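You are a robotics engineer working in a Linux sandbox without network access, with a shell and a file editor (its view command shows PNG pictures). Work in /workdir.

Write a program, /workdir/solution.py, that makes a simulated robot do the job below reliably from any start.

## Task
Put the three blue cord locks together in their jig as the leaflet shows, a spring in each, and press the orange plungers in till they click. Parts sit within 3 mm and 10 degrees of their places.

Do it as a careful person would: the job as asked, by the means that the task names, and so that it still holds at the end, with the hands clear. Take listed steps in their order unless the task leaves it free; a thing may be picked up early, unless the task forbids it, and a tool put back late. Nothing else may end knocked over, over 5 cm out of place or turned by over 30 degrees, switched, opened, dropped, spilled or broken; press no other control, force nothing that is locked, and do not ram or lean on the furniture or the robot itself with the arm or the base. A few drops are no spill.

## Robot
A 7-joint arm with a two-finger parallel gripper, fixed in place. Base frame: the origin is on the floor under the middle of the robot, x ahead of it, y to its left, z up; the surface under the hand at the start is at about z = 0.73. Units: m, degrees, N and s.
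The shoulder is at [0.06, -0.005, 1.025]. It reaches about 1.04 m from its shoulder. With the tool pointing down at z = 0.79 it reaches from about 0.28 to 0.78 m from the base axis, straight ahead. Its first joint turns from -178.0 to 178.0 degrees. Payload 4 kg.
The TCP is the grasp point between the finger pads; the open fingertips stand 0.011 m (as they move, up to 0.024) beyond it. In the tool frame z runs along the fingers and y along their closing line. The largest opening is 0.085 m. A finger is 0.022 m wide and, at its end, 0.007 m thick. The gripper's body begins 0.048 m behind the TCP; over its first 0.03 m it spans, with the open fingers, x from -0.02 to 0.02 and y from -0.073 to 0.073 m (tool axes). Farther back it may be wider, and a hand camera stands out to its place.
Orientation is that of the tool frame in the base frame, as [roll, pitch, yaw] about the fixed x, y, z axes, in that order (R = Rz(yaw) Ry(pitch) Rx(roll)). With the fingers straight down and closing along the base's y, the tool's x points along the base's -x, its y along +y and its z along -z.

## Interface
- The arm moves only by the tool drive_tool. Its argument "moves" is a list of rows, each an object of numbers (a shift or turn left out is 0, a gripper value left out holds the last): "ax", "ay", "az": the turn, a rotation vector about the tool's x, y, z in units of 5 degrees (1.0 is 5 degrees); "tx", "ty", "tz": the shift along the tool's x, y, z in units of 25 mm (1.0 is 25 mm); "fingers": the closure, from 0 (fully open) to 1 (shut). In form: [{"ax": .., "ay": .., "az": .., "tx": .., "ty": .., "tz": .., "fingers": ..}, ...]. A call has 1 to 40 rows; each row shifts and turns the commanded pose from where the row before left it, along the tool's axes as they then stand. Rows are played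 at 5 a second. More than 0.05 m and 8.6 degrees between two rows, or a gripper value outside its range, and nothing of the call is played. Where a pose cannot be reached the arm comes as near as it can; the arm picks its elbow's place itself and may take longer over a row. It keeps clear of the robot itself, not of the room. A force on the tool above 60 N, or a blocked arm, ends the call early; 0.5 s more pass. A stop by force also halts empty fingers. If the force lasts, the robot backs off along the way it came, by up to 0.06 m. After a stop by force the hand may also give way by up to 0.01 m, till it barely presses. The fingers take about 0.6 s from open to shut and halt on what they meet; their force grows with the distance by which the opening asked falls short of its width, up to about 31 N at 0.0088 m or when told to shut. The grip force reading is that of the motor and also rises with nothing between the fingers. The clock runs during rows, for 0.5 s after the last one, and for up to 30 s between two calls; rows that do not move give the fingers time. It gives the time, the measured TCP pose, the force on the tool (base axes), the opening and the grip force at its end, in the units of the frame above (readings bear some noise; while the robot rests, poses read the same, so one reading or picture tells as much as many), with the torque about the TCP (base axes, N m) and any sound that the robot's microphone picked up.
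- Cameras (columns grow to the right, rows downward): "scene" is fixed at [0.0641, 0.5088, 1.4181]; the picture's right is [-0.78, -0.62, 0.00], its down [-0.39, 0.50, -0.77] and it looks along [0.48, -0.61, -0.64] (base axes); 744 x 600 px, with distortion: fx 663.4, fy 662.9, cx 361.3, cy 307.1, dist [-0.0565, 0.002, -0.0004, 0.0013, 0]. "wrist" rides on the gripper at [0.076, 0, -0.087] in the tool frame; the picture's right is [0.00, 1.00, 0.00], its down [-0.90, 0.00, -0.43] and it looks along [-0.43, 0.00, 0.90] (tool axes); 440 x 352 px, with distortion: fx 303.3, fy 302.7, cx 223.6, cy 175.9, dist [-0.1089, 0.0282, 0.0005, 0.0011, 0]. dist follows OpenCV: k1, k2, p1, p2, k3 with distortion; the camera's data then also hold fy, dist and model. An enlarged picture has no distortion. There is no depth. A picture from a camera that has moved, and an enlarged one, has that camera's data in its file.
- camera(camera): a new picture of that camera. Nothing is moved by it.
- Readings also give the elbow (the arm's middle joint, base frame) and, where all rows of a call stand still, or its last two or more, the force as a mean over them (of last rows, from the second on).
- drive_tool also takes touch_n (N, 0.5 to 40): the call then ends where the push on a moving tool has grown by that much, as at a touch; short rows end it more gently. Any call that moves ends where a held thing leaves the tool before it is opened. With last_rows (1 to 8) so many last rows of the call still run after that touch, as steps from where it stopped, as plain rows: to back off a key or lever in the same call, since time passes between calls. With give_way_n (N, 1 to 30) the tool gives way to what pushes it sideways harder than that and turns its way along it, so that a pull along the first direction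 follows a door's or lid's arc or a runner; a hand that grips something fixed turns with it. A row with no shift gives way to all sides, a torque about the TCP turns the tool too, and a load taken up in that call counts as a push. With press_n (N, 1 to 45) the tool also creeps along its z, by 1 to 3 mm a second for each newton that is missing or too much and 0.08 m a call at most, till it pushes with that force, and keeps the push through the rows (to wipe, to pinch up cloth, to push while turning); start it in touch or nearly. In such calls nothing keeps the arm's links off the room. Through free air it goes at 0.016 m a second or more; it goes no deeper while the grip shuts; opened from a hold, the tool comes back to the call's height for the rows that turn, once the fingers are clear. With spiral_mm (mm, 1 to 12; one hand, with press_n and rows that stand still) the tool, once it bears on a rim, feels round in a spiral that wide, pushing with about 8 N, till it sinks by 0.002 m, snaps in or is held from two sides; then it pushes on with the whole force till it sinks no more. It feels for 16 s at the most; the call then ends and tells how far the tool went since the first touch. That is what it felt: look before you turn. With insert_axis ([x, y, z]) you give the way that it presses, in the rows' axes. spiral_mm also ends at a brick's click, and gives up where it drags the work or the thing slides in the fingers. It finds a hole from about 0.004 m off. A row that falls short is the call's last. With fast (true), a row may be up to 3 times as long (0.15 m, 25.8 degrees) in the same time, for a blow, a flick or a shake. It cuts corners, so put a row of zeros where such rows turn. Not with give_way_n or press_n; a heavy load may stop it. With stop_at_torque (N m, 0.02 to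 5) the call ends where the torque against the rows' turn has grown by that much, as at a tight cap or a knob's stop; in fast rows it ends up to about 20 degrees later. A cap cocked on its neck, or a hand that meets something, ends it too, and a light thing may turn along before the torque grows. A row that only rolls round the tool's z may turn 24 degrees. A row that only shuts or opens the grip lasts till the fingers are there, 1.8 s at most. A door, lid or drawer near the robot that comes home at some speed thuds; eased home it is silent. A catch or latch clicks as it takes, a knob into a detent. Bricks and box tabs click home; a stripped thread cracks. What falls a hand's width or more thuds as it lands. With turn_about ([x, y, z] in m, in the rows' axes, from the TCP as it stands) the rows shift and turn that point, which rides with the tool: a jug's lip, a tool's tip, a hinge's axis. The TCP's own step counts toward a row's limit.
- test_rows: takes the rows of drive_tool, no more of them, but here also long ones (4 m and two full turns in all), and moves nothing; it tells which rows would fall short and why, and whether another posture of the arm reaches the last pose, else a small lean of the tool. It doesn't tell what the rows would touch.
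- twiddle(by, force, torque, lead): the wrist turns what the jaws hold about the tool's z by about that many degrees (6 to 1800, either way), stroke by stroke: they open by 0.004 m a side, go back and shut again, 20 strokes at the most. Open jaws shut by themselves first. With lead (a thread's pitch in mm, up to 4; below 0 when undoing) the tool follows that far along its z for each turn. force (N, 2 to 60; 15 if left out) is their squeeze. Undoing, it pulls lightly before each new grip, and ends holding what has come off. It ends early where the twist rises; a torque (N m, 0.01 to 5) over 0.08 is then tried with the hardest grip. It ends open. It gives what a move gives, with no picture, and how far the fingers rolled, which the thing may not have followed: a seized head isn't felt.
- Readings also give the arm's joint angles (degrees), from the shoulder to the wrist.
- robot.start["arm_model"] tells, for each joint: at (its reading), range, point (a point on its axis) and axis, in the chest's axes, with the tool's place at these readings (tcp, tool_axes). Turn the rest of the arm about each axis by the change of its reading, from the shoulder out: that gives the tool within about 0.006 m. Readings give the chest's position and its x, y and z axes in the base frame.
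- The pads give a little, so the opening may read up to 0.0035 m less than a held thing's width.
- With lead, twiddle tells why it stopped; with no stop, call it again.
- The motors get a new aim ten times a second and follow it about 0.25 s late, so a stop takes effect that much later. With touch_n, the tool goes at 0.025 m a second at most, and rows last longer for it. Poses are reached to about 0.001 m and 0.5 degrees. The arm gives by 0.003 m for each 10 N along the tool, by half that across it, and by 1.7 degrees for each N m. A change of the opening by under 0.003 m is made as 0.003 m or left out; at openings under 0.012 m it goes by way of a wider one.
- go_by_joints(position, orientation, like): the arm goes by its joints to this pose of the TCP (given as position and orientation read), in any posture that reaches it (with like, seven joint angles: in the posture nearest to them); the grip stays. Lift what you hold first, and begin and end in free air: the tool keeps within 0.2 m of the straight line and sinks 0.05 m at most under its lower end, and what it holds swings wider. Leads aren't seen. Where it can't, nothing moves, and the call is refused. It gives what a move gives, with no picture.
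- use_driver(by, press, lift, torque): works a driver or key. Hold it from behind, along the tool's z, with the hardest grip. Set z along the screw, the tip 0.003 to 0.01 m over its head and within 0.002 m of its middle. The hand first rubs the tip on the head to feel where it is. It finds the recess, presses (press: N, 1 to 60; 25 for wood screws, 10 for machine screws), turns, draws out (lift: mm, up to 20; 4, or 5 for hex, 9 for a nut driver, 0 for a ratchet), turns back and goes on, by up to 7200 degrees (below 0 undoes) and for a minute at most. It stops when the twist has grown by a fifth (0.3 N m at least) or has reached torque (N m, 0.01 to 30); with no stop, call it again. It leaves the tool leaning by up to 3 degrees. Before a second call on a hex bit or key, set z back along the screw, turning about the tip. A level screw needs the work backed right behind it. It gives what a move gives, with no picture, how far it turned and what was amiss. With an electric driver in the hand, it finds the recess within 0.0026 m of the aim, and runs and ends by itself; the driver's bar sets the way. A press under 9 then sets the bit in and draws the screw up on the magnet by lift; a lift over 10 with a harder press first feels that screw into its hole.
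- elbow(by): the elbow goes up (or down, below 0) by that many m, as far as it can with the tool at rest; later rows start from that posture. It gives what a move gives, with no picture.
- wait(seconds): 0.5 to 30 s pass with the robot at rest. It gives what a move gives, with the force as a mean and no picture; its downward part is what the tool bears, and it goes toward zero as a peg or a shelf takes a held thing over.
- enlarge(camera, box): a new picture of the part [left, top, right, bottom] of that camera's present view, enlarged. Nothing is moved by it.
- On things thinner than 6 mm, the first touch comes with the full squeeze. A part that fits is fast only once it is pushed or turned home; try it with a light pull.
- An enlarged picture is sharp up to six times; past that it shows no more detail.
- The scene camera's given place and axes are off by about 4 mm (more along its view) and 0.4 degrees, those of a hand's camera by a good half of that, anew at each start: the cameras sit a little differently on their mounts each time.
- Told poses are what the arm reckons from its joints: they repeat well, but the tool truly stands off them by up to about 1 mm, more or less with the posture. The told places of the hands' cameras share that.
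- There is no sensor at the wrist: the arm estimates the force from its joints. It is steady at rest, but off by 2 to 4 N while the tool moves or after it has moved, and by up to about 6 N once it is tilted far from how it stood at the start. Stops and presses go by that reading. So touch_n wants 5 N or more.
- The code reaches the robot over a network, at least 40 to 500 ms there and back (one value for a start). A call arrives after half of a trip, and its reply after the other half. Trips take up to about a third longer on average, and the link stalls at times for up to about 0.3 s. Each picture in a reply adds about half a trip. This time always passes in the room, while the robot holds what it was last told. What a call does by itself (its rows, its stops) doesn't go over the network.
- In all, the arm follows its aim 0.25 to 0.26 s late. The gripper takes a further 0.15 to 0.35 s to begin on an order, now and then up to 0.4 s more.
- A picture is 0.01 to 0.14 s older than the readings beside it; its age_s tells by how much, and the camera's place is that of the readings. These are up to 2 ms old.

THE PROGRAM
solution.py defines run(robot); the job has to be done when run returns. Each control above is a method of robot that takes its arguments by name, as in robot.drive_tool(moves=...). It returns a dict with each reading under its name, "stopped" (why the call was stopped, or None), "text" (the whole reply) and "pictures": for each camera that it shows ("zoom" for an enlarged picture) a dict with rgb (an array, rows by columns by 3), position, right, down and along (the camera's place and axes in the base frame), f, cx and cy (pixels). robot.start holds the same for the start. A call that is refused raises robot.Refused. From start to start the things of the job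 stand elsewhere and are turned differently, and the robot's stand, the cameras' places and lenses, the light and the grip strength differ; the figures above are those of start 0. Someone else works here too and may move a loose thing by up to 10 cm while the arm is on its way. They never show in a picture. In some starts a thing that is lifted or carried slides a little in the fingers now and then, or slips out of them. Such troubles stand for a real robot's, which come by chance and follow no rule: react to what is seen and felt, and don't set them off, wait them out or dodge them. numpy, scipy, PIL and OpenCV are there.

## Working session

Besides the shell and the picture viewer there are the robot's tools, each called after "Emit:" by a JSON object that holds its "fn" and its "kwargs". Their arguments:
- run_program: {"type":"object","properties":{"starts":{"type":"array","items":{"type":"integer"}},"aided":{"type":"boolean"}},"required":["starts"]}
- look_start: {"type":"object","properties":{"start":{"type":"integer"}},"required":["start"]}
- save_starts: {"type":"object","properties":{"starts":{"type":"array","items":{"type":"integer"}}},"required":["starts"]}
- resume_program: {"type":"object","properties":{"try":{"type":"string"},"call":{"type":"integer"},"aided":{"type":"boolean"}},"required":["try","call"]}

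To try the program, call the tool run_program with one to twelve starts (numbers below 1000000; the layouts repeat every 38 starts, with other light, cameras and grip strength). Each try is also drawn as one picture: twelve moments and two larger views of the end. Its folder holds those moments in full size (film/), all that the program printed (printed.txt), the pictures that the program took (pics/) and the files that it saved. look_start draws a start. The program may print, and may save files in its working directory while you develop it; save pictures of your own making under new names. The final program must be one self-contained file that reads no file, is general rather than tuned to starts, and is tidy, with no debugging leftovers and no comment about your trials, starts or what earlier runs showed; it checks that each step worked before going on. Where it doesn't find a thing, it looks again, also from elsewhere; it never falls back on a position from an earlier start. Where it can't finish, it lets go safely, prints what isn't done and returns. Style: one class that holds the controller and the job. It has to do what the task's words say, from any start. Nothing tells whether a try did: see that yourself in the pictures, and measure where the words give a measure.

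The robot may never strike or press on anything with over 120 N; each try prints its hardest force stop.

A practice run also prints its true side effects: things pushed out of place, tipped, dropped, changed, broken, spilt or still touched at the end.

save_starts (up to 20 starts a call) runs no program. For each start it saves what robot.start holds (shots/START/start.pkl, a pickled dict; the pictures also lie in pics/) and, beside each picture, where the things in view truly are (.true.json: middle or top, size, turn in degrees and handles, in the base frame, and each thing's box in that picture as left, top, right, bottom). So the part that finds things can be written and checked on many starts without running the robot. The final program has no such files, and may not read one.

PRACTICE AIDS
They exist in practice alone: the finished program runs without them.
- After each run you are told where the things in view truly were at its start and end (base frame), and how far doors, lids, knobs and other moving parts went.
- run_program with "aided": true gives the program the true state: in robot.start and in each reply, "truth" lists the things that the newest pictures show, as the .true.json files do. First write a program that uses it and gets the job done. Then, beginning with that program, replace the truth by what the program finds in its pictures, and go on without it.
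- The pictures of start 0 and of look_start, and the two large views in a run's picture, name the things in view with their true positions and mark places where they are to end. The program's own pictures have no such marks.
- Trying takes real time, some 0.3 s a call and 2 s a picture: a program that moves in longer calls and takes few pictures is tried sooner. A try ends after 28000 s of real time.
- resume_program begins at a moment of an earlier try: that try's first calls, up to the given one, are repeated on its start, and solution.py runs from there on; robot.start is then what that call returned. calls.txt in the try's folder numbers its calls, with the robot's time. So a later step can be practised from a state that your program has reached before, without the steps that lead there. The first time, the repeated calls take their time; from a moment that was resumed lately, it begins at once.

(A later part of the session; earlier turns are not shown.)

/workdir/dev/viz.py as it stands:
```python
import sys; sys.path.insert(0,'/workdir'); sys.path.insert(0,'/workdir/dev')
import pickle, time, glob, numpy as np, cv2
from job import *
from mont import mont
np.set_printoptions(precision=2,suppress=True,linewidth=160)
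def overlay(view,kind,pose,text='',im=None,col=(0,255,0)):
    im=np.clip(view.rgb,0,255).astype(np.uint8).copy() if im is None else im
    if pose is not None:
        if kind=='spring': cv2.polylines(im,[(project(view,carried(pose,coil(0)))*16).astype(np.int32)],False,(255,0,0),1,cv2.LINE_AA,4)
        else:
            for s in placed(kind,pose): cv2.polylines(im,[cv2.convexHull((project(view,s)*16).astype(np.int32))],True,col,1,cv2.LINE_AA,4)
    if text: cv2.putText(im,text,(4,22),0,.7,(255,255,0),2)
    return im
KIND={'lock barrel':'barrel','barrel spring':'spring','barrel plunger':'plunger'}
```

```bash
cd /workdir && sed -n 1,440p src/e_job.py
```

```text
# ---------------------------------------------------------------------------------------------
# The job
# ---------------------------------------------------------------------------------------------

class CordLockJob:
    """The controller and the job. A step that fails raises RuntimeError and is tried anew."""

    def __init__(self, robot):
        self.robot = robot
        self.snaps = 0
        self.take_readings(robot.start)
        self.optics = robot.start["pictures"]["wrist"]
        self.told_camera = np.linalg.inv(self.tool) @ view_of(self.optics).camera
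        self.mount = np.eye(4)  # the camera's true pose in its told one
        self.jig = self.leaflet = None
        self.fixed_heights = np.full(MAP_SHAPE, TABLE, np.float32)
        self.clutter, self.bare = np.zeros(MAP_SHAPE, bool), np.zeros(MAP_SHAPE, bool)
        self.parts = []  # the loose parts
        self.duds = []  # spots that a close look found empty
        self.locks = [{}, {}, {}]  # for each socket, the poses of the parts in it
        self.clicked = set()
        self.held = None
        self.last_seen = []  # places from which a part has gone
        self.losses = []  # all such places since the last survey
        self.failed_grasps = []
        self.tries = Counter()

    # ----- Moving -----

    def take_readings(self, reply):
        axes = Rotation.from_euler("xyz", reply["orientation"], degrees=True).as_matrix()
        self.tool = pose_of(1000 * np.array(reply["position"]), axes)
        self.width = 1000 * reply["width"]
        self.force = np.array(reply["contact_force"])
        self.joints = reply["joint angles"]
        self.snaps += bool(re.search(r"heard:.*(snap|click)", reply["text"]))

    def play(self, rows, **options):
        """Plays rows until they end or one call is stopped; tells whether it was."""
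        for first in range(0, len(rows), 40):
            reply = self.robot.drive_tool(moves=rows[first:first + 40], **options)
            self.take_readings(reply)
            if self.held and self.width < self.held.width - 8:
                self.last_seen.append(Record(kind=self.held.kind, xy=self.held_pose()[:2, 3]))
                kind, self.held = self.held.kind, None
                raise RuntimeError(f"the {kind} left the fingers")
            if reply["stopped"]:
                return True
        return False

    def follow(self, poses, **options):
        rows = []
        for before, after in zip([self.tool, *poses], poses):
            step = np.linalg.inv(before) @ after
            rotation = Rotation.from_matrix(step[:3, :3]).as_rotvec(degrees=True)
            rows.append(dict(zip(("tx", "ty", "tz", "ax", "ay", "az"), map(float, [*step[:3, 3] / 25, *rotation / 5]))))
        return self.play(rows, **options)

    def straight(self, goal, step=20.0, **options):
        return self.follow(between(self.tool, goal, step), **options)

    def settle(self, goal, point=FINGERTIP * Z, within=0.3):
        """Brings a point of the tool's frame to where the goal has it."""
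        for _ in range(4):
            miss = carried(goal, point) - carried(self.tool, point)
            if np.linalg.norm(miss) < within:
                return
            self.straight(goal)
        if np.linalg.norm(carried(goal, point) - carried(self.tool, point)) > 2.5:
            raise RuntimeError("the hand can't get to its place")

    def rise(self, by):
        self.straight(within_reach(shifted(self.tool, by * Z)), step=12)

    def set_opening(self, width):
        closure = float(np.clip(1 - width / FULL_OPENING, 0, 1))
        if abs(self.width - width) > 2:
            self.play([{"fingers": closure}])

    def unwound_yaw(self):
        """The hand's yaw, counted so that its last joint has not passed a stop."""
        base = bearing(wrist_of(self.tool))
        return base + self.joints[6] + wrap(yaw_and_tilt(self.tool)[0] - base - self.joints[6])

    def turning_to(self, pose):
        base = bearing(wrist_of(pose))
        return abs(base + wrap(yaw_and_tilt(pose)[0] - base) - self.unwound_yaw())

    def held_pose(self):
        return self.tool @ self.held.grip

    def moving_points(self):
        opening = int(self.width) + 1
        points = hand_points(opening - 2, opening)
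        return np.vstack([points, carried(self.held.grip, POINTS[self.held.kind][::4])]) if self.held else points

    def grounds(self):
        """Height map of what a loose part can rest on."""
        return np.maximum(self.fixed_heights, np.where(self.clutter, np.float32(TABLE + 20), 0))

    def heights(self, spare, without=None):
        """Height map of all that is known, grown sideways by `spare`."""
        solids = [solid for part in self.parts if part is not without for solid in placed(part.kind, part.pose)]
        return cv2.dilate(stacked(self.grounds(), solids + self.lock_solids()), disc(spare))

    def travel_heights(self):
        """As heights, with room to spare and as if a part stood everywhere."""
        return np.maximum(self.heights(10), TABLE + HEIGHT["barrel"]) + 10

    def travel(self, goal):
        """Goes to a pose: up as far as the way asks, across, and down."""
        heights, points = self.travel_heights(), self.moving_points()
        for failures in range(4):
            poses = swing(self.tool, self.unwound_yaw(), goal)
            needs = np.array([pose[2, 3] - headroom(heights, pose, points) for pose in poses])
            level = max(needs[needs > [pose[2, 3] for pose in poses]], default=0)
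            poses = [within_reach(shifted(pose, max(level - pose[2, 3], 0) * Z)) for pose in poses]
            way = between(self.tool, poses[0], 20) + [poses[0]] * 2 * bool(level > self.tool[2, 3] + 2)
            for pose in poses[1:] + [poses[-1]] * 2 * bool(level > goal[2, 3] + 2):
                way += between(way[-1], pose, 45)
            if self.follow(way + between(way[-1], goal, 15)):
                self.rise(25)
            elif np.abs(self.tool - goal)[:3, 3].max() < 5 and np.abs(self.tool - goal)[:3, :3].max() < 0.06:
                return
            elif failures == 1:
                self.unfold()
        raise RuntimeError("the hand can't get to its place")

    def unfold(self):
        """Takes the arm, high over the table, into its plain posture with the elbow up."""
        angle, roll = bearing(self.tool[:3, 3]), 90.0 * (np.sign(self.joints[6]) or 1)
        home = np.array([*SHOULDER[:2], TABLE + 330]) + 420 * turn(angle * Z)[:, 0]
        if self.tool[2, 3] < TABLE + 220:
            self.rise(60)
            self.straight(pose_of(home, self.tool[:3, :3]), step=35)
        self.take_readings(self.robot.go_by_joints(
            position=(home / 1000).tolist(), orientation=[180.0, 0.0, float(wrap(angle + roll))],
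            like=[float(angle), 20.0, 0.0, 85.0, 0.0, 75.0, float(roll)]))

    # ----- Looking -----

    def enlarge(self, window):
        """A view of part of the wrist camera's picture, with what the hand hides in it."""
        view = view_of(self.robot.enlarge(camera="wrist", box=[int(edge) for edge in window])["pictures"]["zoom"])
        view.told, view.camera = view.camera, view.camera @ self.mount
        half = self.width / 2
        fingers = [carried(self.tool, box(*spans)) for spans in finger_boxes(half, half)]
        held = placed(self.held.kind, self.held_pose()) if self.held else []
        scale = scale_at(view, self.tool[:3, 3])
        view.fingers = grown(silhouette(view, fingers), 0.5 * scale)
        view.hidden = grown(silhouette(view, fingers + held), 1.5 * scale)
        return view

    def pixel_of(self, point):
        """Where a point is in the wrist camera's own picture, and the pixels per mm there."""
        x, y, z = carried(np.linalg.inv(self.tool @ self.told_camera @ self.mount), point)
        ray, (k1, k2) = np.array([x, y]) / max(z, 1), self.optics["dist"][:2]
        stretch = 1 + k1 * (ray @ ray) + k2 * (ray @ ray) ** 2
        return self.optics["f"] * stretch * ray + [self.optics["cx"], self.optics["cy"]], self.optics["f"] / max(z, 1)

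    def zoom(self, point, size):
        """A close view, `size` high, of a point."""
        pixel, scale = self.pixel_of(point)
        whole = np.array(self.optics["rgb"].shape[1::-1])
        span = whole * np.clip(size * scale / whole[1], 0.125, 1)
        corner = np.clip(pixel - span / 2, 0, whole - span)
        return self.enlarge([*corner, *(corner + span)])

    def wide_view(self, window=(0, 0, 440, 352)):
        view = self.enlarge(window)
        self.hide_known(view)
        return view

    def lock_solids(self):
        return [solid for lock in self.locks for kind, pose in lock.items() for solid in placed(kind, pose)]

    def hide_known(self, view):
        solids = self.lock_solids() + ([] if self.leaflet is None else [leaflet_solid(self.leaflet)])
        view.hidden = view.hidden | grown(silhouette(view, solids), 3)

    def vantage(self, point, distance, yaw, slant):
        """The tool's pose for a view of a point, `slant` off the vertical, clear of the fingers."""
        above = float(np.clip(25 - slant, 0, 14))
        ray = turn(above * Y) @ self.told_camera[:3, 2]
        axes = tool_axes(yaw, np.degrees(np.arctan2(-ray[0], ray[2])) - slant)
        return pose_of(point - axes @ (self.told_camera[:3, 3] + distance * ray), axes)

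    def look_at(self, point, distance, slants=(24, -22), yaws=()):
        """Takes the camera to the handiest place from which it sees a point, with one of the yaws if it can."""
        heights, points = self.travel_heights(), self.moving_points()
        others = [self.unwound_yaw(), *(bearing(point) + np.arange(-150, 151, 15))]
        options = []
        for (i, yaw), (j, slant), extra in product(enumerate([*yaws, *others]), enumerate(slants), (0, 40, 90)):
            pose = self.vantage(point, distance + extra, yaw, slant)
            if reachable(pose, 3) and headroom(heights, pose, points) > 0:
                options.append((self.turning_to(pose) + 500 * (i >= len(yaws)) + 150 * j + 2 * extra, pose))
        if not options:
            raise RuntimeError("the camera can't get a view")
        self.travel(min(options, key=lambda option: option[0])[1])

    def survey(self, shift=0.0):
        """Wide views from an arc of stations over the table."""
        side = np.sign(wrap(self.unwound_yaw() - bearing(self.tool[:3, 3]))) or 1
        stations = np.linspace(-36, 36, 5) if not shift else np.linspace(-45, 45, 6)
        views = []
        for angle in stations[::1 if bearing(self.tool[:3, 3]) < 0 else -1]:
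            axes = tool_axes(angle + 90 * side, 15)
            camera = np.array([*SHOULDER[:2], TABLE + 420]) + (550 + shift) * turn(angle * Z)[:, 0]
            self.travel(pose_of(camera - axes @ self.told_camera[:3, 3], axes))
            views += [self.wide_view((left, 0, left + 275, 220)) for left in (0, 165)]
        return views

    def find_socket(self, pose, reach):
        view = self.zoom(middle("socket", pose), 44 + 2 * reach)
        fit = find_shape(view, "socket", [pose], reach, [3, 3, 0.5, 0.3, 0.3, 3], hidden=view.hidden)
        fit.view = view
        return fit

    def find_jig(self):
        """Finds the jig and the leaflet behind it; returns the survey's views."""
        self.unfold()
        for shift in (0, -40, 30):
            views = self.survey(shift)
            for jig in jig_candidates(views)[:4]:
                self.leaflet = find_leaflet(views, jig)
                if self.leaflet is None:
                    continue
                self.fixed_heights = leaflet_heights(self.leaflet)
                if self.calibrate(jig):
                    self.fixed_heights = stacked(self.fixed_heights, jig_solids(self.jig))
                    for view in views:
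                        view.camera = view.told @ self.mount
                        self.hide_known(view)
                    return views
            self.leaflet = None
        raise RuntimeError("the jig was not found")

    def calibrate(self, jig):
        """Measures the jig's pose and the camera's mount together, from views on several sides."""
        along = heading(jig[:3, 0])
        along += 180 * round((self.unwound_yaw() - along) / 180)
        quarter = -90 * np.sign(along - bearing(jig[:3, 3]))
        sights = []
        for quarters, distance, slant in ((0, 330, 5), (0, 190, 24), (1, 200, -10), (2, 190, 24), (2, 330, 5)):
            try:
                self.look_at(jig[:3, 3], distance, [slant, -22], [along + quarters * quarter])
            except RuntimeError:
                continue
            for index in range(3):
                fit = self.find_socket(socket_pose(jig, index), 10)
                if fit.score > SURE["socket"]:
                    sights.append((index, fit.view, middle("socket", fit.pose)))
            if len(sights) < 2:
                return False
        if len(sights) < 5:
            return False

        def poses(state):
            return pose_of(state[:3], turn(state[3:6])), jig @ pose_of([*state[6:8], 0], turn(state[8] * Z))

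        def misses(state):
            mount, moved = poses(state)
            errors = []
            for index, view, centre in sights:
                tried = Record(camera=view.told @ mount, lens=view.lens)
                error = project(tried, middle("socket", socket_pose(moved, index))) - project(view, centre)
                errors += list(error / scale_at(view, centre) / 0.5)
            return np.r_[errors, state[:3] / 1.5, state[3:6] / 0.2]

        self.mount, self.jig = poses(least_squares(misses, np.zeros(9), loss="soft_l1").x)
        return True

    # ----- Keeping track of the loose parts -----

    def known_at(self, kind, xy, within=14):
        return next((part for part in self.parts
                     if part.kind == kind and np.linalg.norm(middle(kind, part.pose)[:2] - xy[:2]) < within), None)

    def missing(self, kind):
        return 3 - sum(kind in lock for lock in self.locks) - sum(part.kind == kind for part in self.parts)

    def forget(self, part):
        self.parts = [other for other in self.parts if other is not part]

    def examine(self, kind, point, ground, reach, view=None):
        """A close look for a part near a point over that ground, or on what else is there; its pose, or None."""
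        view = view or self.zoom(point, 2 * reach + HEIGHT[kind] + 16)
        hidden, grounds = view.hidden | silhouette(view, self.lock_solids()), self.grounds()

        def fit_on(level, centre, within):
            fit = find_resting(view, kind, on_level(view, project(view, centre), centre[2] + level - ground),
                               level, within, hidden)
            fit.worth = fit.score - 0.06 * (map_value(grounds, middle(kind, fit.pose)) != level)
            return fit

        best = fit_on(ground, point, reach)
        if SURE[kind] - 0.15 < best.score and best.worth < 0.85:
            centre = middle(kind, best.pose)
            levels = set(map_value(grounds, centre + box((-14, 14), (-14, 14), (0, 0), step=4)).tolist())
            others = [fit_on(level, centre, 6) for level in levels if level != ground and level <= TABLE + 20]
            best = max([best, *others], key=lambda fit: fit.worth)
        return best.pose if best.score > SURE[kind] else None

    def measure(self, part):
        """A new close look at a known part; its pose, or None."""
        lowest = carried(part.pose, POINTS[part.kind])[:, 2].min()
        ground = min((TABLE, PLATE, PLATE + SOCKET_DEPTH), key=lambda level: abs(level - lowest))
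        return self.examine(part.kind, middle(part.kind, part.pose), ground, 12)

    def enter(self, kind, pose):
        """Notes a loose part, unless that sight has already misled twice."""
        centre = middle(kind, pose)
        self.forget(self.known_at(kind, centre, 10))
        if sum(loss.kind == kind and np.linalg.norm(loss.xy - centre[:2]) < 5 for loss in self.losses) < 2:
            self.parts.append(Record(kind=kind, pose=pose))

    def check_spot(self, spot, from_here=False):
        ground = min(float(map_value(self.fixed_heights, spot.xy)), PLATE)
        point = np.array([*spot.xy, ground + HEIGHT[spot.kind] / 2])
        if not from_here:
            try:
                self.look_at(point, 230)
            except RuntimeError:
                return
        pose = self.examine(spot.kind, point, ground, 14)
        if pose is None:
            self.duds.append(spot)
        else:
            self.enter(spot.kind, pose)

    def is_new(self, spot):
        tried = any(dud.kind == spot.kind and np.linalg.norm(dud.xy - spot.xy) < 8 for dud in self.duds)
        return not tried and not self.known_at(spot.kind, spot.xy, 18)

    def read_views(self, views):
        """Brings the maps up to date and returns the spots that may be parts, the likeliest first."""
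        table = read_table(views, self.jig)
        self.clutter = np.where(table.seen, table.clutter | self.clutter & grown(~table.seen, 30), self.clutter)
        self.bare = np.where(table.seen, table.bare, self.bare)

        def promise(spot):
            surroundings = spot.xy + oval(35, 35, 0, 2)[:, :2]
            distance = np.linalg.norm(spot.xy - self.jig[:2, 3])
            openness = 0.3 + map_value(self.bare, surroundings).mean()
            return spot.strength * openness / (1 + 2 * map_value(cluttered, spot.xy)) / (1 + (distance / 350) ** 4)

        cluttered = ~grown(~self.clutter, 4)
        return sorted(table.spots, key=promise, reverse=True)

    def gather(self, spots, patience):
        """Looks closely at spots until all parts are known or so many looks were in vain."""
        for kind in KINDS:
            limit = len(self.duds) + patience
            for spot in spots:
                if spot.kind == kind and self.missing(kind) > 0 and len(self.duds) < limit and self.is_new(spot):
                    self.check_spot(spot)

    def scan_jig(self):
        """Looks for springs on and beside the jig, where wide views don't show them."""
        along = heading(self.jig[:3, 0])
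        for offset in (-87, -29, 29, 87):
            if self.missing("spring") <= 0:
                return
            point = carried(self.jig, [offset, 0, 8])
            self.look_at(point, 240, yaws=[along + turn_by for turn_by in range(0, 360, 90)])
            view = self.zoom(point, 105)
            for _ in range(3):
                pose = self.examine("spring", point, PLATE, 42, view)
                if pose is None:
                    break
                self.enter("spring", pose)
                view.hidden = view.hidden | grown(silhouette(view, placed("spring", pose)), 4)

    def take_stock(self, views, patience):
        """Finds the loose parts in a survey's views."""
        spots = self.read_views(views)
        self.gather(spots, 2)
        self.scan_jig()
        self.gather(spots, patience)

    def look_round(self, xy, radius):
        """Notes what has come to stand near a place since it was last seen."""
        spots = [spot for spot in self.read_views([self.wide_view()])
                 if spot.strength > 0.25 and np.linalg.norm(spot.xy - xy[:2]) < radius]
        for spot in [spot for spot in spots if self.is_new(spot)][:3]:
            self.check_spot(spot, from_here=True)

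    def search_near(self, gone):
        """Looks for a part around the place from which it has gone."""
        self.set_opening(FULL_OPENING)
        self.duds = []
        self.look_at(np.array([*gone.xy, TABLE]), 380, slants=(8, -10, -25))
        self.gather(self.read_views([self.wide_view()]), 3)
        if gone.kind == "spring" and np.linalg.norm(gone.xy - self.jig[:2, 3]) < 220:
            self.scan_jig()

    # ----- Picking up and putting down -----

    def plan_grasp(self, part):
        """The best way to take a part, or None."""
        options = []
        for spare, gap, penalty in ((7, 8, 0), (4, 6, 1), (2, 4, 2), (1, 3, 3.5)):
            if any(option.cost < penalty for option in options):
                break
            for grasp in grasps(part.kind, part.pose, self.heights(spare, without=part), gap):
                grasp.cost += penalty + self.turning_to(grasp.tool) / 300
                grasp.cost += abs(wrap(yaw_and_tilt(grasp.tool)[0] - bearing(grasp.tool[:3, 3]))) / 400
                grasp.cost += 3 * sum(np.linalg.norm(carried(tool, PAD_MARKS) - carried(grasp.tool, PAD_MARKS)) < 12
                                      for tool in self.failed_grasps)
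                options.append(grasp)
        return min(options, key=lambda option: option.cost, default=None)

    def view_part(self, part, grasp):
        """Measures a part anew from two places over its grasp; tells whether it is still there."""
        heights, points = self.travel_heights(), self.moving_points()
        yaw, tilt = yaw_and_tilt(grasp.tool)
        axes, rays = tool_axes(yaw, max(tilt, -5)), []
        for back, aside in ((145, 45), (95, 0)):
            options = [pose_of(middle(part.kind, part.pose) + axes @ [0, side * aside, -back], axes) for side in (1, -1)]
            options = [shifted(pose, max(-headroom(heights, pose, points), 0) * Z) for pose in options]
            options = [pose for pose in options if reachable(pose)]
            if options:
                self.travel(min(options, key=lambda pose: np.linalg.norm(pose[:3, 3] - SHOULDER) + 5 * pose[2, 3]))
            else:
                self.look_at(middle(part.kind, part.pose), back + 100)
            if aside:
                self.look_round(middle(part.kind, part.pose), 80)
            pose = self.measure(part)
            if pose is None and rays:
                self.look_at(middle(part.kind, part.pose), 190, yaws=[yaw])
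                pose = self.measure(part)
            if pose is None:
                continue
            part.pose, camera = pose, (self.tool @ self.told_camera @ self.mount)[:3, 3]
            rays.append((camera, unit(middle(part.kind, pose) - camera)))
        if len(rays) == 2:
            (first, first_way), (second, second_way) = rays
            lengths = np.linalg.lstsq(np.c_[first_way, -second_way], second - first, rcond=None)[0]
            crossing = second + lengths[1] * second_way
```

```bash
cd /workdir && sed -n 440,880p src/e_job.py
```

```text
            crossing = second + lengths[1] * second_way
            change = crossing - middle(part.kind, part.pose)
            if (np.linalg.norm(first + lengths[0] * first_way - crossing) < 1.5 and 3.5 < abs(change[2]) < 25
                    and crossing[2] > TABLE + 4 and (map_value(self.heights(15, without=part), crossing) > TABLE)):
                part.pose = shifted(part.pose, change)
        return pose is not None

    def pick(self, part, grasp):
        """Takes a part in the hand and lifts it; returns the grasp that was used."""
        self.set_opening(FULL_OPENING)
        for _ in range(3):
            if not self.view_part(part, grasp):
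                self.lose(part)
            viewed, grasp = grasp, self.plan_grasp(part)
            if grasp is None:
                raise RuntimeError(f"the fingers have no room at a {part.kind}")
            if np.abs(viewed.tool - grasp.tool)[:3, :3].max() < 0.6:
                break
        self.failed_grasps.append(grasp.tool)  # until it has worked
        self.set_opening(grasp.width + 2 * grasp.gap)
        above = shifted(grasp.tool, (GRIP_DEPTH[part.kind] + 16) * Z)
        self.travel(above)
        self.settle(above, within=0.5)
        for _ in range(2):
            if not self.straight(grasp.tool, step=4, touch_n=8):
                self.settle(grasp.tool, within=0.5)
                break
        if self.tool[2, 3] > grasp.tool[2, 3] + 2.5:
            raise RuntimeError(f"the fingers met something at a {part.kind}")
        self.set_opening(0)
        if not -4.5 < self.width - grasp.width < 2.5:
            self.set_opening(grasp.width + 2 * grasp.gap)
            self.rise(35)
            self.lose(part)
        grip = np.linalg.inv(self.tool) @ grasp.part
        grip[1, 3] -= middle(part.kind, grip)[1]
        self.held = Record(kind=part.kind, grip=grip, first_grip=grip, width=grasp.width, tilt=yaw_and_tilt(self.tool)[1])
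        self.forget(part)
        self.rise(30)
        self.failed_grasps.pop()
        return grasp

    def lose(self, part):
        self.forget(part)
        self.losses.append(Record(kind=part.kind, xy=middle(part.kind, part.pose)[:2]))
        self.last_seen.append(self.losses[-1])
        raise RuntimeError(f"a {part.kind} is not where it was")

    def measure_grip(self):
        """Measures how the held part sits between the pads, where it may have slid; tells whether it could."""
        kind, axes = self.held.kind, self.tool[:3, :3]
        guess = self.tool @ self.held.first_grip
        view = self.zoom(middle(kind, guess), HEIGHT[kind] + 22)
        if kind == "spring":
            fit = find_coil(view, [guess], 8, [5 * axes[:, 1]])
        else:
            fit = fit_outline(view, kind, guess, [1.5, 0.7, 0.5, 0.7, 1.2, 4], axes, view.fingers)
            turned = [tipped(kind, guess, angle * axes[:, 1]) for angle in range(-30, 31, 10)]
            for start, slack, lead in ((guess, [3, 0.7, 3, 0.7, 3, 4], 0.03),
                                       (match_shape(view, kind, turned, 10)[0].pose, [4, 0.7, 5, 0.7, 12, 4], 0.1)):
                slid = fit_outline(view, kind, start, slack, axes, view.fingers)
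                if (slid.score > fit.score + lead
                        and colour_covered(view, kind, slid.pose) > 0.96 * colour_covered(view, kind, fit.pose)):
                    fit = slid
        seen = fit.score > SURE[kind] - 0.14 * (kind == "spring")
        if seen:
            self.held.grip = np.linalg.inv(self.tool) @ fit.pose
        return seen

    def tilt_for(self, rest):
        """The hand's tilt that gives the held part that lean; one held by its ends stays as it lay."""
        if self.held.width == HEIGHT[self.held.kind]:
            return self.held.tilt
        return wrap(rest - lean_of(tool_axes(0) @ self.held.grip[:3, 2], 0))

    def free_place(self, rest):
        """The tool's pose that puts the held part, with that lean, on a free and handy piece of table."""
        kind, grip = self.held.kind, self.held.grip
        heights = self.heights(12)
        free = room_map(self.bare & (self.heights(0) <= TABLE))
        spots = self.jig[:2, 3] + np.mgrid[-200:201:20, -300:301:20].reshape(2, -1).T
        reach = np.linalg.norm(spots - SHOULDER[:2], axis=1)
        costs = (np.linalg.norm(spots - self.tool[:2, 3], axis=1) / 2 + np.linalg.norm(spots - self.jig[:2, 3], axis=1) / 2
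                 + 8 * np.maximum(60 - map_value(free, spots), 0) + 10 * np.maximum(np.abs(reach - 520) - 130, 0))
        tilt = self.tilt_for(rest)
        hand = hand_points(self.held.width, self.held.width + 14)
        for spot in spots[np.argsort(costs)][:60]:
            options = []
            for offset in range(-135, 136, 15):
                axes = tool_axes(bearing(spot) + offset, tilt)
                tool = resting(kind, axes @ grip[:3, :3], spot, TABLE) @ np.linalg.inv(grip)
                if (map_value(free, spot) > 25 and reachable(tool, 10) and reachable(shifted(tool, 70 * Z), 10)
                        and headroom(heights, tool, hand) > -1):
                    sideways = abs(abs(offset) - 90) * (3 if abs(rest) > 25 or abs(tilt) > 35 else 0.2)
                    options.append((self.turning_to(tool) + sideways, tool))
            if options:
                return min(options, key=lambda option: option[0])[1]
        raise RuntimeError("there is no free place on the table")

    def put_down(self, rest=0.0):
        """Sets the held part on the table with that lean."""
        kind = self.held.kind
        self.measure_grip()
        for _ in range(3):
            goal = self.free_place(rest)
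            self.travel(shifted(goal, 70 * Z))
            self.look_round(carried(goal, FINGERTIP * Z), 90)
            pose = goal @ self.held.grip
            if map_value(self.heights(20), middle(kind, pose)) <= TABLE:
                break
        self.measure_grip()
        axes = tool_axes(yaw_and_tilt(goal)[0], np.clip(self.tilt_for(rest), -42, 60))
        pose = resting(kind, axes @ self.held.grip[:3, :3], middle(kind, pose), TABLE)
        goal = pose @ np.linalg.inv(self.held.grip)
        self.straight(shifted(goal, 12 * Z), step=12)
        self.settle(shifted(goal, 12 * Z), within=0.6)
        self.straight(shifted(goal, -0.8 * Z), step=2, touch_n=6)
        self.parts.append(Record(kind=kind, pose=pose))
        self.release(14)

    def release(self, room):
        width, self.held = self.held.width, None
        self.set_opening(width + room)
        self.rise(30)

    def plan_drag(self, part):
        """The tool's pose with the shut fingertips on a part and the shift that gives it most room, or None."""
        tight, hand = self.heights(0, without=part), hand_points(0, 0)
        room = room_map(tight <= TABLE)
        points = carried(part.pose, POINTS[part.kind])
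        top = points[points[:, 2] > points[:, 2].max() - 1.5].mean(0) + 0.5 * Z
        shares = np.linspace(0, 1, 9)

        def cost(shift):
            way = points + shares[:, None, None] * shift
            rubbing = np.maximum(map_value(tight, way) - way[..., 2], 0).mean()
            distance = np.linalg.norm((top + shift - SHOULDER)[:2])
            return 150 * rubbing - min(map_value(room, top + shift), 50) + max(abs(distance - 520) - 130, 0)

        tools = []
        for yaw, tilt in product(range(0, 360, 15), (0, -20, 20, -40, 40)):
            turned = hand @ tool_axes(yaw, tilt).T
            tip = turned[turned[:, 2] < turned[:, 2].min() + 0.5].mean(0)
            tools.append((abs(tilt), pose_of(top - tip, tool_axes(yaw, tilt))))
        tools = [tool for _, tool in sorted(tools, key=lambda entry: 20 * entry[0] + self.turning_to(entry[1]))]
        shifts = sorted(oval(40, 40, 0, 2)[::2], key=cost)[:12]
        for shift, heights, tool in product(shifts, [self.heights(spare, without=part) for spare in (3, 1)], tools):
            way = [shifted(tool, share * shift) for share in shares] + [shifted(tool, 30 * Z)]
            if all(reachable(pose, 4) and headroom(heights, pose, hand) > -0.5 for pose in way):
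                return tool, shift
        return None

    def drag(self, part, tool, shift):
        """Draws a part by its top out of a place where the fingers have no room."""
        self.set_opening(0)
        self.travel(shifted(tool, 25 * Z))
        self.settle(shifted(tool, 8 * Z), within=0.5)
        self.forget(part)
        self.last_seen.append(Record(kind=part.kind, xy=(middle(part.kind, part.pose) + shift)[:2]))
        if self.straight(shifted(tool, -12 * Z), step=2, touch_n=6):
            self.straight(shifted(self.tool, -2 * Z))
            self.straight(shifted(self.tool, shift), step=4, touch_n=20)
        self.rise(30)

    # ----- Assembling -----

    def jig_yaws(self):
        return heading(self.jig[:3, 0]) + np.array([0, 180])

    def upright_hand(self, point):
        """The tool's pose with the fingertips at a point, pointing down and closing across the jig."""
        return min((pose_of(point + FINGERTIP * Z, tool_axes(yaw)) for yaw in self.jig_yaws()), key=self.turning_to)

    def seat(self, kind, index):
        pose = self.locks[index].get("barrel", socket_pose(self.jig, index))
        return pose_of([*pose[:2, 3], SEAT[kind]], turn(heading(pose[:3, 0]) * Z))

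    def find_seated(self, kind, index):
        """The pose of a barrel or plunger in a lock, or None."""
        seat = self.seat(kind, index)
        view = self.zoom(carried(seat, 24 * Z), 56)
        fit = find_shape(view, "seated " + kind, [seat], 3, [1.5, 1.5, 0.4, 0.3, 0.3, 2], hidden=view.hidden)
        there = fit.score > SURE[kind] and np.linalg.norm(fit.pose[:3, 3] - seat[:3, 3]) < 4
        return fit.pose if there and (kind == "plunger" or mouth_first(view, fit.pose)) else None

    def find_spring(self, index):
        """The pose of the spring in a barrel, or None. One that has lodged across the mouth is helped in."""
        seat = self.seat("spring", index)
        mouth = shifted(seat, (RIM - 5 - seat[2, 3]) * Z)
        # A lean along the barrel's wide side does no harm: the plunger sets the spring upright.
        inside = [pose for lean in range(-22, 23, 11) for pose in spun(tipped("spring", seat, lean * seat[:3, 1]), 60)]
        across = [tipped("spring", mouth, lean * seat[:3, 0]) for lean in (-90, -65, -45, -30, 30, 45, 65)]
        for offset in (0, 3, 0, None):
            self.set_opening(40)
            self.look_at(carried(seat, 16 * Z), 180, [3, -6], self.jig_yaws())
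            fit = match_coil(self.zoom(carried(seat, 16 * Z), 26), inside, 2.5)[0]
            if fit.score > SURE["spring"]:
                return fit.pose
            lodged = find_coil(self.zoom(carried(mouth, 8 * Z), 38), across, 6, [8 * Z, 5 * seat[:3, 0]])
            if lodged.score < SURE["spring"] or offset is None:
                return None
            self.right_spring(carried(mouth, [0, offset, 6.5]))

    def right_spring(self, point):
        """Closes the fingertips over a barrel's mouth to little more than a spring's width, so that it drops in."""
        goal = self.upright_hand(point)
        self.travel(within_reach(shifted(goal, 25 * Z)))
        self.straight(goal, step=4, touch_n=8)
        self.settle(goal)
        for opening in (24, 19, 13.5, 30):
            self.set_opening(opening)
        self.rise(25)

    def check_lock(self, kind, index):
        """Looks whether a part is in its place in a lock, and notes what it saw."""
        if kind == "spring":
            pose = self.find_spring(index)
        else:
            self.look_at(carried(self.seat(kind, index), 24 * Z), 185, [22, -20], self.jig_yaws())
            pose = self.find_seated(kind, index)
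        lock = {other: self.locks[index][other] for other in KINDS[:KINDS.index(kind)]}
        self.locks[index] = lock if pose is None else {**self.locks[index], kind: pose}
        return pose is not None

    def tool_for(self, pose):
        """The tool's pose that has the held part at an upright pose, or turned by half a turn from it."""
        grip = self.held.grip
        if self.held.kind == "spring":
            across = unit(np.cross(grip[:3, 2], -Y))
            grip = pose_of(grip[:3, 3], np.c_[across, np.cross(grip[:3, 2], across), grip[:3, 2]])
        options = [pose @ pose_of(axes=turn(yaw * Z)) @ np.linalg.inv(grip) for yaw in (0, 180)]
        return min(options, key=lambda tool: self.turning_to(tool) + 1000 * (not reachable(tool)))

    def grip_is_fit(self):
        """Whether enough of the held part stands out, straight enough, to go into the jig."""
        kind = self.held.kind
        hand = carried(np.linalg.inv(self.held.grip), hand_points(self.held.width, self.held.width))
        needed = {"barrel": SOCKET_DEPTH + 2, "spring": 3.5, "plunger": RIM - SEAT["plunger"] + 1}[kind]
        return hand[:, 2].min() > needed and -self.held.grip[2, 2] > np.cos(np.radians(25))

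    def insert(self, index):
        """Puts the held part into a lock and lets go of it there."""
        kind = self.held.kind
        mouth = PLATE + SOCKET_DEPTH if kind == "barrel" else RIM
        seat = self.seat(kind, index)
        self.travel(within_reach(self.tool_for(shifted(seat, (mouth + 55 - seat[2, 3]) * Z))))
        if not self.measure_grip() or not self.grip_is_fit():
            raise RuntimeError(f"the {kind} sits badly in the fingers")
        if kind == "barrel":
            fit = self.find_socket(seat, 3)
            found = fit.pose if fit.score > SURE["socket"] else None
        else:
            found = self.find_seated("barrel", index)
        if found is None:
            self.last_seen += [Record(kind="barrel", xy=seat[:2, 3])] * (kind != "barrel")
            raise RuntimeError(f"the place for the {kind} is not as it should be")
        seat[:2, 3] = middle("socket" if kind == "barrel" else "barrel", found)[:2]
        offsets = [(0, 0), (0, 0), (1.8, 0), (-1.8, 0), (0, 1.3), (0, -1.3), (3.5, 0), (-3.5, 0)]
        for offset in offsets[:2 if kind == "spring" else None]:
            aim = seat @ pose_of([*offset, 0])
            over = shifted(aim, (mouth + 5 - aim[2, 3]) * Z)
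            self.straight(self.tool_for(over), step=12)
            if not self.measure_grip() or not self.grip_is_fit():
                raise RuntimeError(f"the {kind} sits badly in the fingers")
            self.settle(self.tool_for(over), self.held.grip[:3, 3])
            snaps = self.snaps
            if self.lower_into(aim):
                if kind == "plunger" and self.snaps > snaps:
                    self.clicked.add(index)
                self.last_seen.append(Record(kind=kind, xy=seat[:2, 3]))
                self.release(10)
                return
        self.last_seen.append(Record(kind=kind, xy=seat[:2, 3]))
        raise RuntimeError(f"the {kind} does not go in")

    def lower_into(self, seat):
        """Lowers the held part till it is home; if it is not, draws it out again."""
        kind, goal = self.held.kind, self.tool_for(seat)
        if kind == "spring":
            goal = shifted(goal, (RIM + 1.5 - carried(goal, self.moving_points()[:-32])[:, 2].min()) * Z)
        start = self.tool
        for push in (6, 9):
            self.straight(shifted(goal, (0 if kind == "spring" else -2) * Z), step=2, touch_n=push)
            if self.tool[2, 3] < goal[2, 3] + (1 if kind == "spring" else 2.5 if push == 6 else 6):
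                return True
        self.straight(start, step=4)
        return False

    def press(self, index):
        """Pushes a plunger down with the shut fingertips till it clicks."""
        if not self.check_lock("plunger", index):
            raise RuntimeError("a plunger is not in its barrel")
        goal = self.upright_hand(carried(self.locks[index]["plunger"], HEIGHT["plunger"] * Z))
        self.set_opening(0)
        self.travel(within_reach(shifted(goal, 14 * Z)))
        self.settle(shifted(goal, 6 * Z), within=0.5)
        unloaded, snaps = self.force[2], self.snaps
        self.straight(shifted(goal, -4 * Z), step=1.5, touch_n=8)
        for _ in range(25):
            if self.snaps > snaps or self.force[2] - unloaded > 32:
                break
            self.play([{"tz": 1.5 / 25}])
        if self.snaps > snaps:
            self.clicked.add(index)
        self.rise(30)

    # ----- The order of the work -----

    def begin(self):
        self.take_stock(self.find_jig(), 8)

    def in_the_way(self, part):
        along, across, _ = carried(np.linalg.inv(self.jig), middle(part.kind, part.pose))
        return abs(along) < 90 and abs(across) < (30 if part.kind == "spring" else 38)

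    def choose(self, kind):
        """The part to handle next and its grasp: one that is on the jig, one of that kind, or one beside such."""
        wanted = [part for part in self.parts if part.kind == kind]
        beside = [part for part in self.parts if part.kind != kind
                  and any(np.linalg.norm(part.pose[:2, 3] - other.pose[:2, 3]) < 70 for other in wanted)]
        for group in ([part for part in self.parts if self.in_the_way(part)], wanted, beside):
            plans = []
            for part in sorted(group, key=lambda part: np.linalg.norm(part.pose[:2, 3] - self.jig[:2, 3])):
                grasp = self.plan_grasp(part)
                if grasp and grasp.cost < 22:
                    plans.append((part, grasp))
                    if grasp.cost < 3:
                        break
            if plans:
                return min(plans, key=lambda plan: plan[1].cost)
        return None

    def follow_up(self, gone):
        """Finds a part again that was let go or lost: in the lock that it was over, or else around there."""
        for index, lock in enumerate(self.locks):
            over_it = np.linalg.norm(gone.xy - socket_pose(self.jig, index)[:2, 3]) < 25
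            if over_it and len(lock) >= KINDS.index(gone.kind):
                if self.check_lock(gone.kind, index) and gone.kind not in lock:
                    return
        if self.missing(gone.kind) > 0:
            self.search_near(gone)

    def look_again(self, kind):
        """Looks for the parts of a kind in the locks and then all over the table."""
        self.tries[kind] += 1
        for index, lock in enumerate(self.locks):
            if len(lock) == KINDS.index(kind) and self.check_lock(kind, index):
                return
        self.set_opening(FULL_OPENING)
        self.duds, self.parts, self.losses = [], [], []
        self.take_stock(self.survey((0, -40, 30)[self.tries[kind] % 3]), 10 * self.tries[kind])

    def advance(self, kind, index):
        """One step toward having a part of that kind in a lock."""
        choice = self.choose(kind)
        if choice is None:
            self.make_room(kind)
            return
        grasp = self.pick(*choice)
        if self.held.kind == kind and grasp.direct:
            self.insert(index)
        else:
            self.put_down(grasp.rest)

    def make_room(self, kind):
        """Drags a part that can't be grasped into the open, or else looks for one that can."""
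        for part in self.parts:
            if part.kind == kind and (plan := self.plan_drag(part)):
                self.drag(part, *plan)
                return
        self.look_again(kind)

    def next_action(self):
        """The next thing to do, or None where all is done or has been tried too often."""
        if self.jig is None:
            self.tries["jig"] += 1
            return self.begin if self.tries["jig"] <= 2 else None
        if self.last_seen:
            return partial(self.follow_up, self.last_seen.pop())
        for kind, index in product(KINDS, range(3)):
            if len(self.locks[index]) == KINDS.index(kind) and self.tries[kind, index] < 14 and self.tries[kind] < 4:
                self.tries[kind, index] += 1
                return partial(self.advance, kind, index)
        for index, lock in enumerate(self.locks):
            if "plunger" in lock and index not in self.clicked and self.tries["press", index] < 3:
                self.tries["press", index] += 1
                return partial(self.press, index)
        return None

    def attempt(self, action):
        """Runs an action; tells whether it went through."""
        try:
            action()
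        except (RuntimeError, self.robot.Refused) as trouble:
            print("Setback:", trouble)
            return False
        return True

    def free_hand(self):
        """Lifts the hand clear and puts down what it holds."""
        if headroom(self.travel_heights(), self.tool, self.moving_points()) < 0:
            self.rise(30)
        if self.held:
            lean = lean_of(self.held_pose()[:3, 2], yaw_and_tilt(self.tool)[0])
            self.put_down(0.0 if abs(lean) < 45 else lean)

    def let_go(self):
        """Lowers the held part from where it is till it touches, and leaves it there."""
        lowest = carried(self.tool, self.moving_points())[:, 2].min()
        self.straight(shifted(self.tool, (TABLE - lowest) * Z), step=5, touch_n=6)
        self.last_seen.append(Record(kind=self.held.kind, xy=self.held_pose()[:2, 3]))
        self.release(14)

    def recover(self):
        if not any(self.attempt(self.free_hand) for _ in range(3)) and self.held:
            self.attempt(self.let_go)

    def run(self):
        while action := self.next_action():
            if not self.attempt(action):
                self.recover()
        self.attempt(partial(self.rise, max(RIM + 130 - self.tool[2, 3], 0)))
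        self.report()

    def report(self):
        for index, lock in enumerate(self.locks):
            lacking = [kind for kind in KINDS if kind not in lock]
            if lacking:
                print(f"Not done: lock {index + 1} lacks its {', '.join(lacking)}.")
            elif index not in self.clicked:
                print(f"Not done: lock {index + 1} was pressed but not heard to click.")
        if len(self.clicked) == 3:
            print("All three cord locks are together.")


def run(robot):
    CordLockJob(robot).run()
```

```bash
cd /workdir && cat dev/wrap.py; cat dev/after.sh; cat dev/brief.sh; cat runs/022_start19/printed.txt; ls runs/022_start19
```

```text
"""dev wrapper: logs calls and draws fits"""
import sys, os, time, pickle, traceback
sys.path.insert(0,'/workdir'); sys.path.insert(0,'/workdir/dev')
import numpy as np, cv2
import job
from job import *
from viz import overlay
np.set_printoptions(precision=1,suppress=True,linewidth=200)
LOG=[]; FITS=[]; DEPTH=[0]; CUR=[None]; TAG=['']
def log(*a): LOG.append(' '.join(str(x) for x in a))
def pstr(p):
    return '%s ax%s h%.0f'%(p[:3,3],np.round(p[:3,2],2).tolist(),heading(p[:3,0]))
def hook(name,getkind):
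    f=getattr(job,name)
    def g(view,*a,**k):
        DEPTH[0]+=1
        try: r=f(view,*a,**k)
        finally: DEPTH[0]-=1
        if DEPTH[0]==0:
            fit=r[0] if isinstance(r,list) else r; kind=getkind(a); n=len(FITS)
            FITS.append(dict(fn=name,tag=TAG[0],kind=kind,args=a if name!='match_coil' else a,kw=k,rgb=view.rgb.astype(np.uint8),camera=view.camera,lens=view.lens,hidden=np.packbits(view.hidden),pose=fit.pose.copy(),score=fit.score,tool=CUR[0].tool))
            FITS[-1]['args']=[x for x in a if not(isinstance(x,np.ndarray) and x.dtype==bool)]; FITS[-1]['kw']={q:v for q,v in k.items() if q!='hidden'}
            log('    #%d %s %s %.2f %s'%(n,TAG[0],kind,fit.score,pstr(fit.pose)))
        return r
    setattr(job,name,g)
for n in('find_resting','find_shape','fit_outline'): hook(n,lambda a:a[0])
for n in('find_coil','match_coil'): hook(n,lambda a:'spring')
class Dev(CordLockJob):
    wides=[]
    def take_readings(s,r):
        super().take_readings(r); CUR[0]=s; s.reply=r
        known=('time','position','orientation','contact_force','wrist_torque','width','grip_force','joint angles','elbow','joints allow','chest','mean force')
        ex=[l for l in r['text'].split('\n') if not l.startswith(known)]
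        if ex or r['stopped']: log('      t%.0f'%r['time'],s.tool[:3,3],'F',s.force,'w%.1f'%s.width,r['stopped'],str(ex)[:200])
    def read_views(s,views):
        s.wides.append([dict(rgb=v.rgb.astype(np.uint8),camera=v.camera,lens=v.lens,hidden=np.packbits(v.hidden)) for v in views])
        r=super().read_views(views); log('    wide%d'%(len(s.wides)-1),[(x.kind[0],*x.xy.astype(int).tolist(),round(float(x.strength),2)) for x in r[:12]]); return r
def trace(name,after=None):
    f=getattr(Dev,name)
    def g(s,*a,**k):
        old=TAG[0]; TAG[0]=name
        if after is None: log('t%.0f'%s.reply['time'],name,*[x.kind+str(middle(x.kind,x.pose) if hasattr(x,'pose') else x.xy) if hasattr(x,'kind') else x for x in a if isinstance(x,(int,float,str)) or hasattr(x,'kind')])
        try: r=f(s,*a,**k)
        except Exception as e:
            if not getattr(e,'seen',0): log('  !!',name,repr(e)[:200],s.tool[:3,3],s.joints); e.seen=1
            raise
        finally: TAG[0]=old
        if after: log('  ',name,after(s,r,*a))
        return r
    setattr(Dev,name,g)
for n in 'survey scan_jig search_near pick put_down insert check_lock press recover check_spot look_again unfold drag let_go right_spring'.split(): trace(n)
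trace('calibrate',lambda s,r,*a:(r,s.jig is not None and pstr(s.jig),s.mount[:3,3],np.round(Rotation.from_matrix(s.mount[:3,:3]).as_rotvec(degrees=True),2).tolist(),'leaflet',pstr(s.leaflet)))
trace('plan_grasp',lambda s,r,p:r and '%s %s yaw/tilt %s w %d gap %d direct %s rest %d cost %.1f'%(p.kind,carried(r.tool,24*Z),np.array(yaw_and_tilt(r.tool)),r.width,r.gap,r.direct,r.rest,r.cost))
trace('measure_grip',lambda s,r:(r,pstr(s.held.grip),'w%.1f'%s.width))
trace('lower_into',lambda s,r,seat:(r,'foot-seat',s.held_pose()[:3,3]-seat[:3,3],'F',s.force))
def main(robot,cls=Dev):
    t0=time.time(); j=cls(robot)
    try: j.run()
    except Exception: log(traceback.format_exc()); print(traceback.format_exc()[-700:])
    log('end t%.0f real %.0f cpu %.0f'%(j.reply['time'],time.time()-t0,time.process_time())); print(LOG[-1])
    open('log.txt','w').write('\n'.join(LOG)+'\n')
    pickle.dump(dict(fits=FITS,wides=j.wides,jig=j.jig,leaflet=j.leaflet),open('fits.pkl','wb'))
#!/bin/sh
# after.sh RUN PATTERN N
grep -v -e '#[0-9]* calibrate' -e '#[0-9]* measure_grip' -e "measure_grip (True" -e "^      t" runs/$1/log.txt | awk -v p="$2" -v n=$3 '$0~p&&!d{c=n;d=1} c>0{print; c--}' | cut -c1-${4:-125} | sed 's/  */ /g'
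#!/bin/sh
# brief view of a log
grep -v -e '#[0-9]* calibrate' -e wide -e check_spot -e '#[0-9]* measure_grip' "$1/log.txt" | cut -c1-${2:-170}
DROP barrel 2 [-1.4 -2.1] 782
Setback: the barrel left the fingers
Setback: a barrel is not where it was
DROP spring 2 [-49.3  -8.3] 793
Setback: the spring left the fingers
Setback: the fingers have no room at a spring
Not done: lock 3 lacks its spring, plunger.
end t860 real 777 cpu 91
calls.txt
film
film.png
fits.pkl
log.txt
pics
printed.txt
solution.py
```

```bash
cd /workdir && for r in 13 24 16; do echo == $r; cat runs/022_start$r/printed.txt; done; grep -l -E "drag" runs/02*/log.txt; grep -c right_spring runs/022*/log.txt
```

```text
== 13
Setback: a barrel is not where it was
DROP barrel 2 [ 3.4 -6.5] 788
Setback: the barrel left the fingers
DROP spring 1 [ 4.6 -1.6] 808
Setback: the spring left the fingers
Setback: the spring does not go in
DROP plunger 1 [-9.3 16.6] 804
Setback: the plunger left the fingers
All three cord locks are together.
end t898 real 778 cpu 68
== 24
Setback: a barrel is not where it was
DROP barrel 0 [ 2.5 -1.3] 769
Setback: the barrel left the fingers
DROP spring 0 [0.1 2.1] 800
Setback: the spring left the fingers
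Setback: the spring does not go in
DROP plunger 0 [-5.9 -8.4] 799
Setback: the plunger left the fingers
All three cord locks are together.
end t1286 real 958 cpu 106
== 16
DROP barrel 0 [-8.5 -2.1] 788
Setback: the barrel left the fingers
Setback: there is no free place on the table
DROP spring 1 [-11.9  -1.7] 798
Setback: the spring left the fingers
DROP plunger 1 [-1.5  3.3] 813
Setback: the plunger left the fingers
All three cord locks are together.
end t856 real 718 cpu 68
runs/021_start14/log.txt
runs/021_start4/log.txt
runs/021_start7/log.txt
runs/021_start9/log.txt
runs/022_start13/log.txt:6
runs/022_start16/log.txt:0
runs/022_start17/log.txt:1
runs/022_start19/log.txt:0
runs/022_start20/log.txt:0
runs/022_start22/log.txt:0
runs/022_start23/log.txt:2
runs/022_start24/log.txt:5
runs/022_start26/log.txt:1
runs/022_start7/log.txt:0
runs/022_start8/log.txt:1
runs/022_start9/log.txt:0
```

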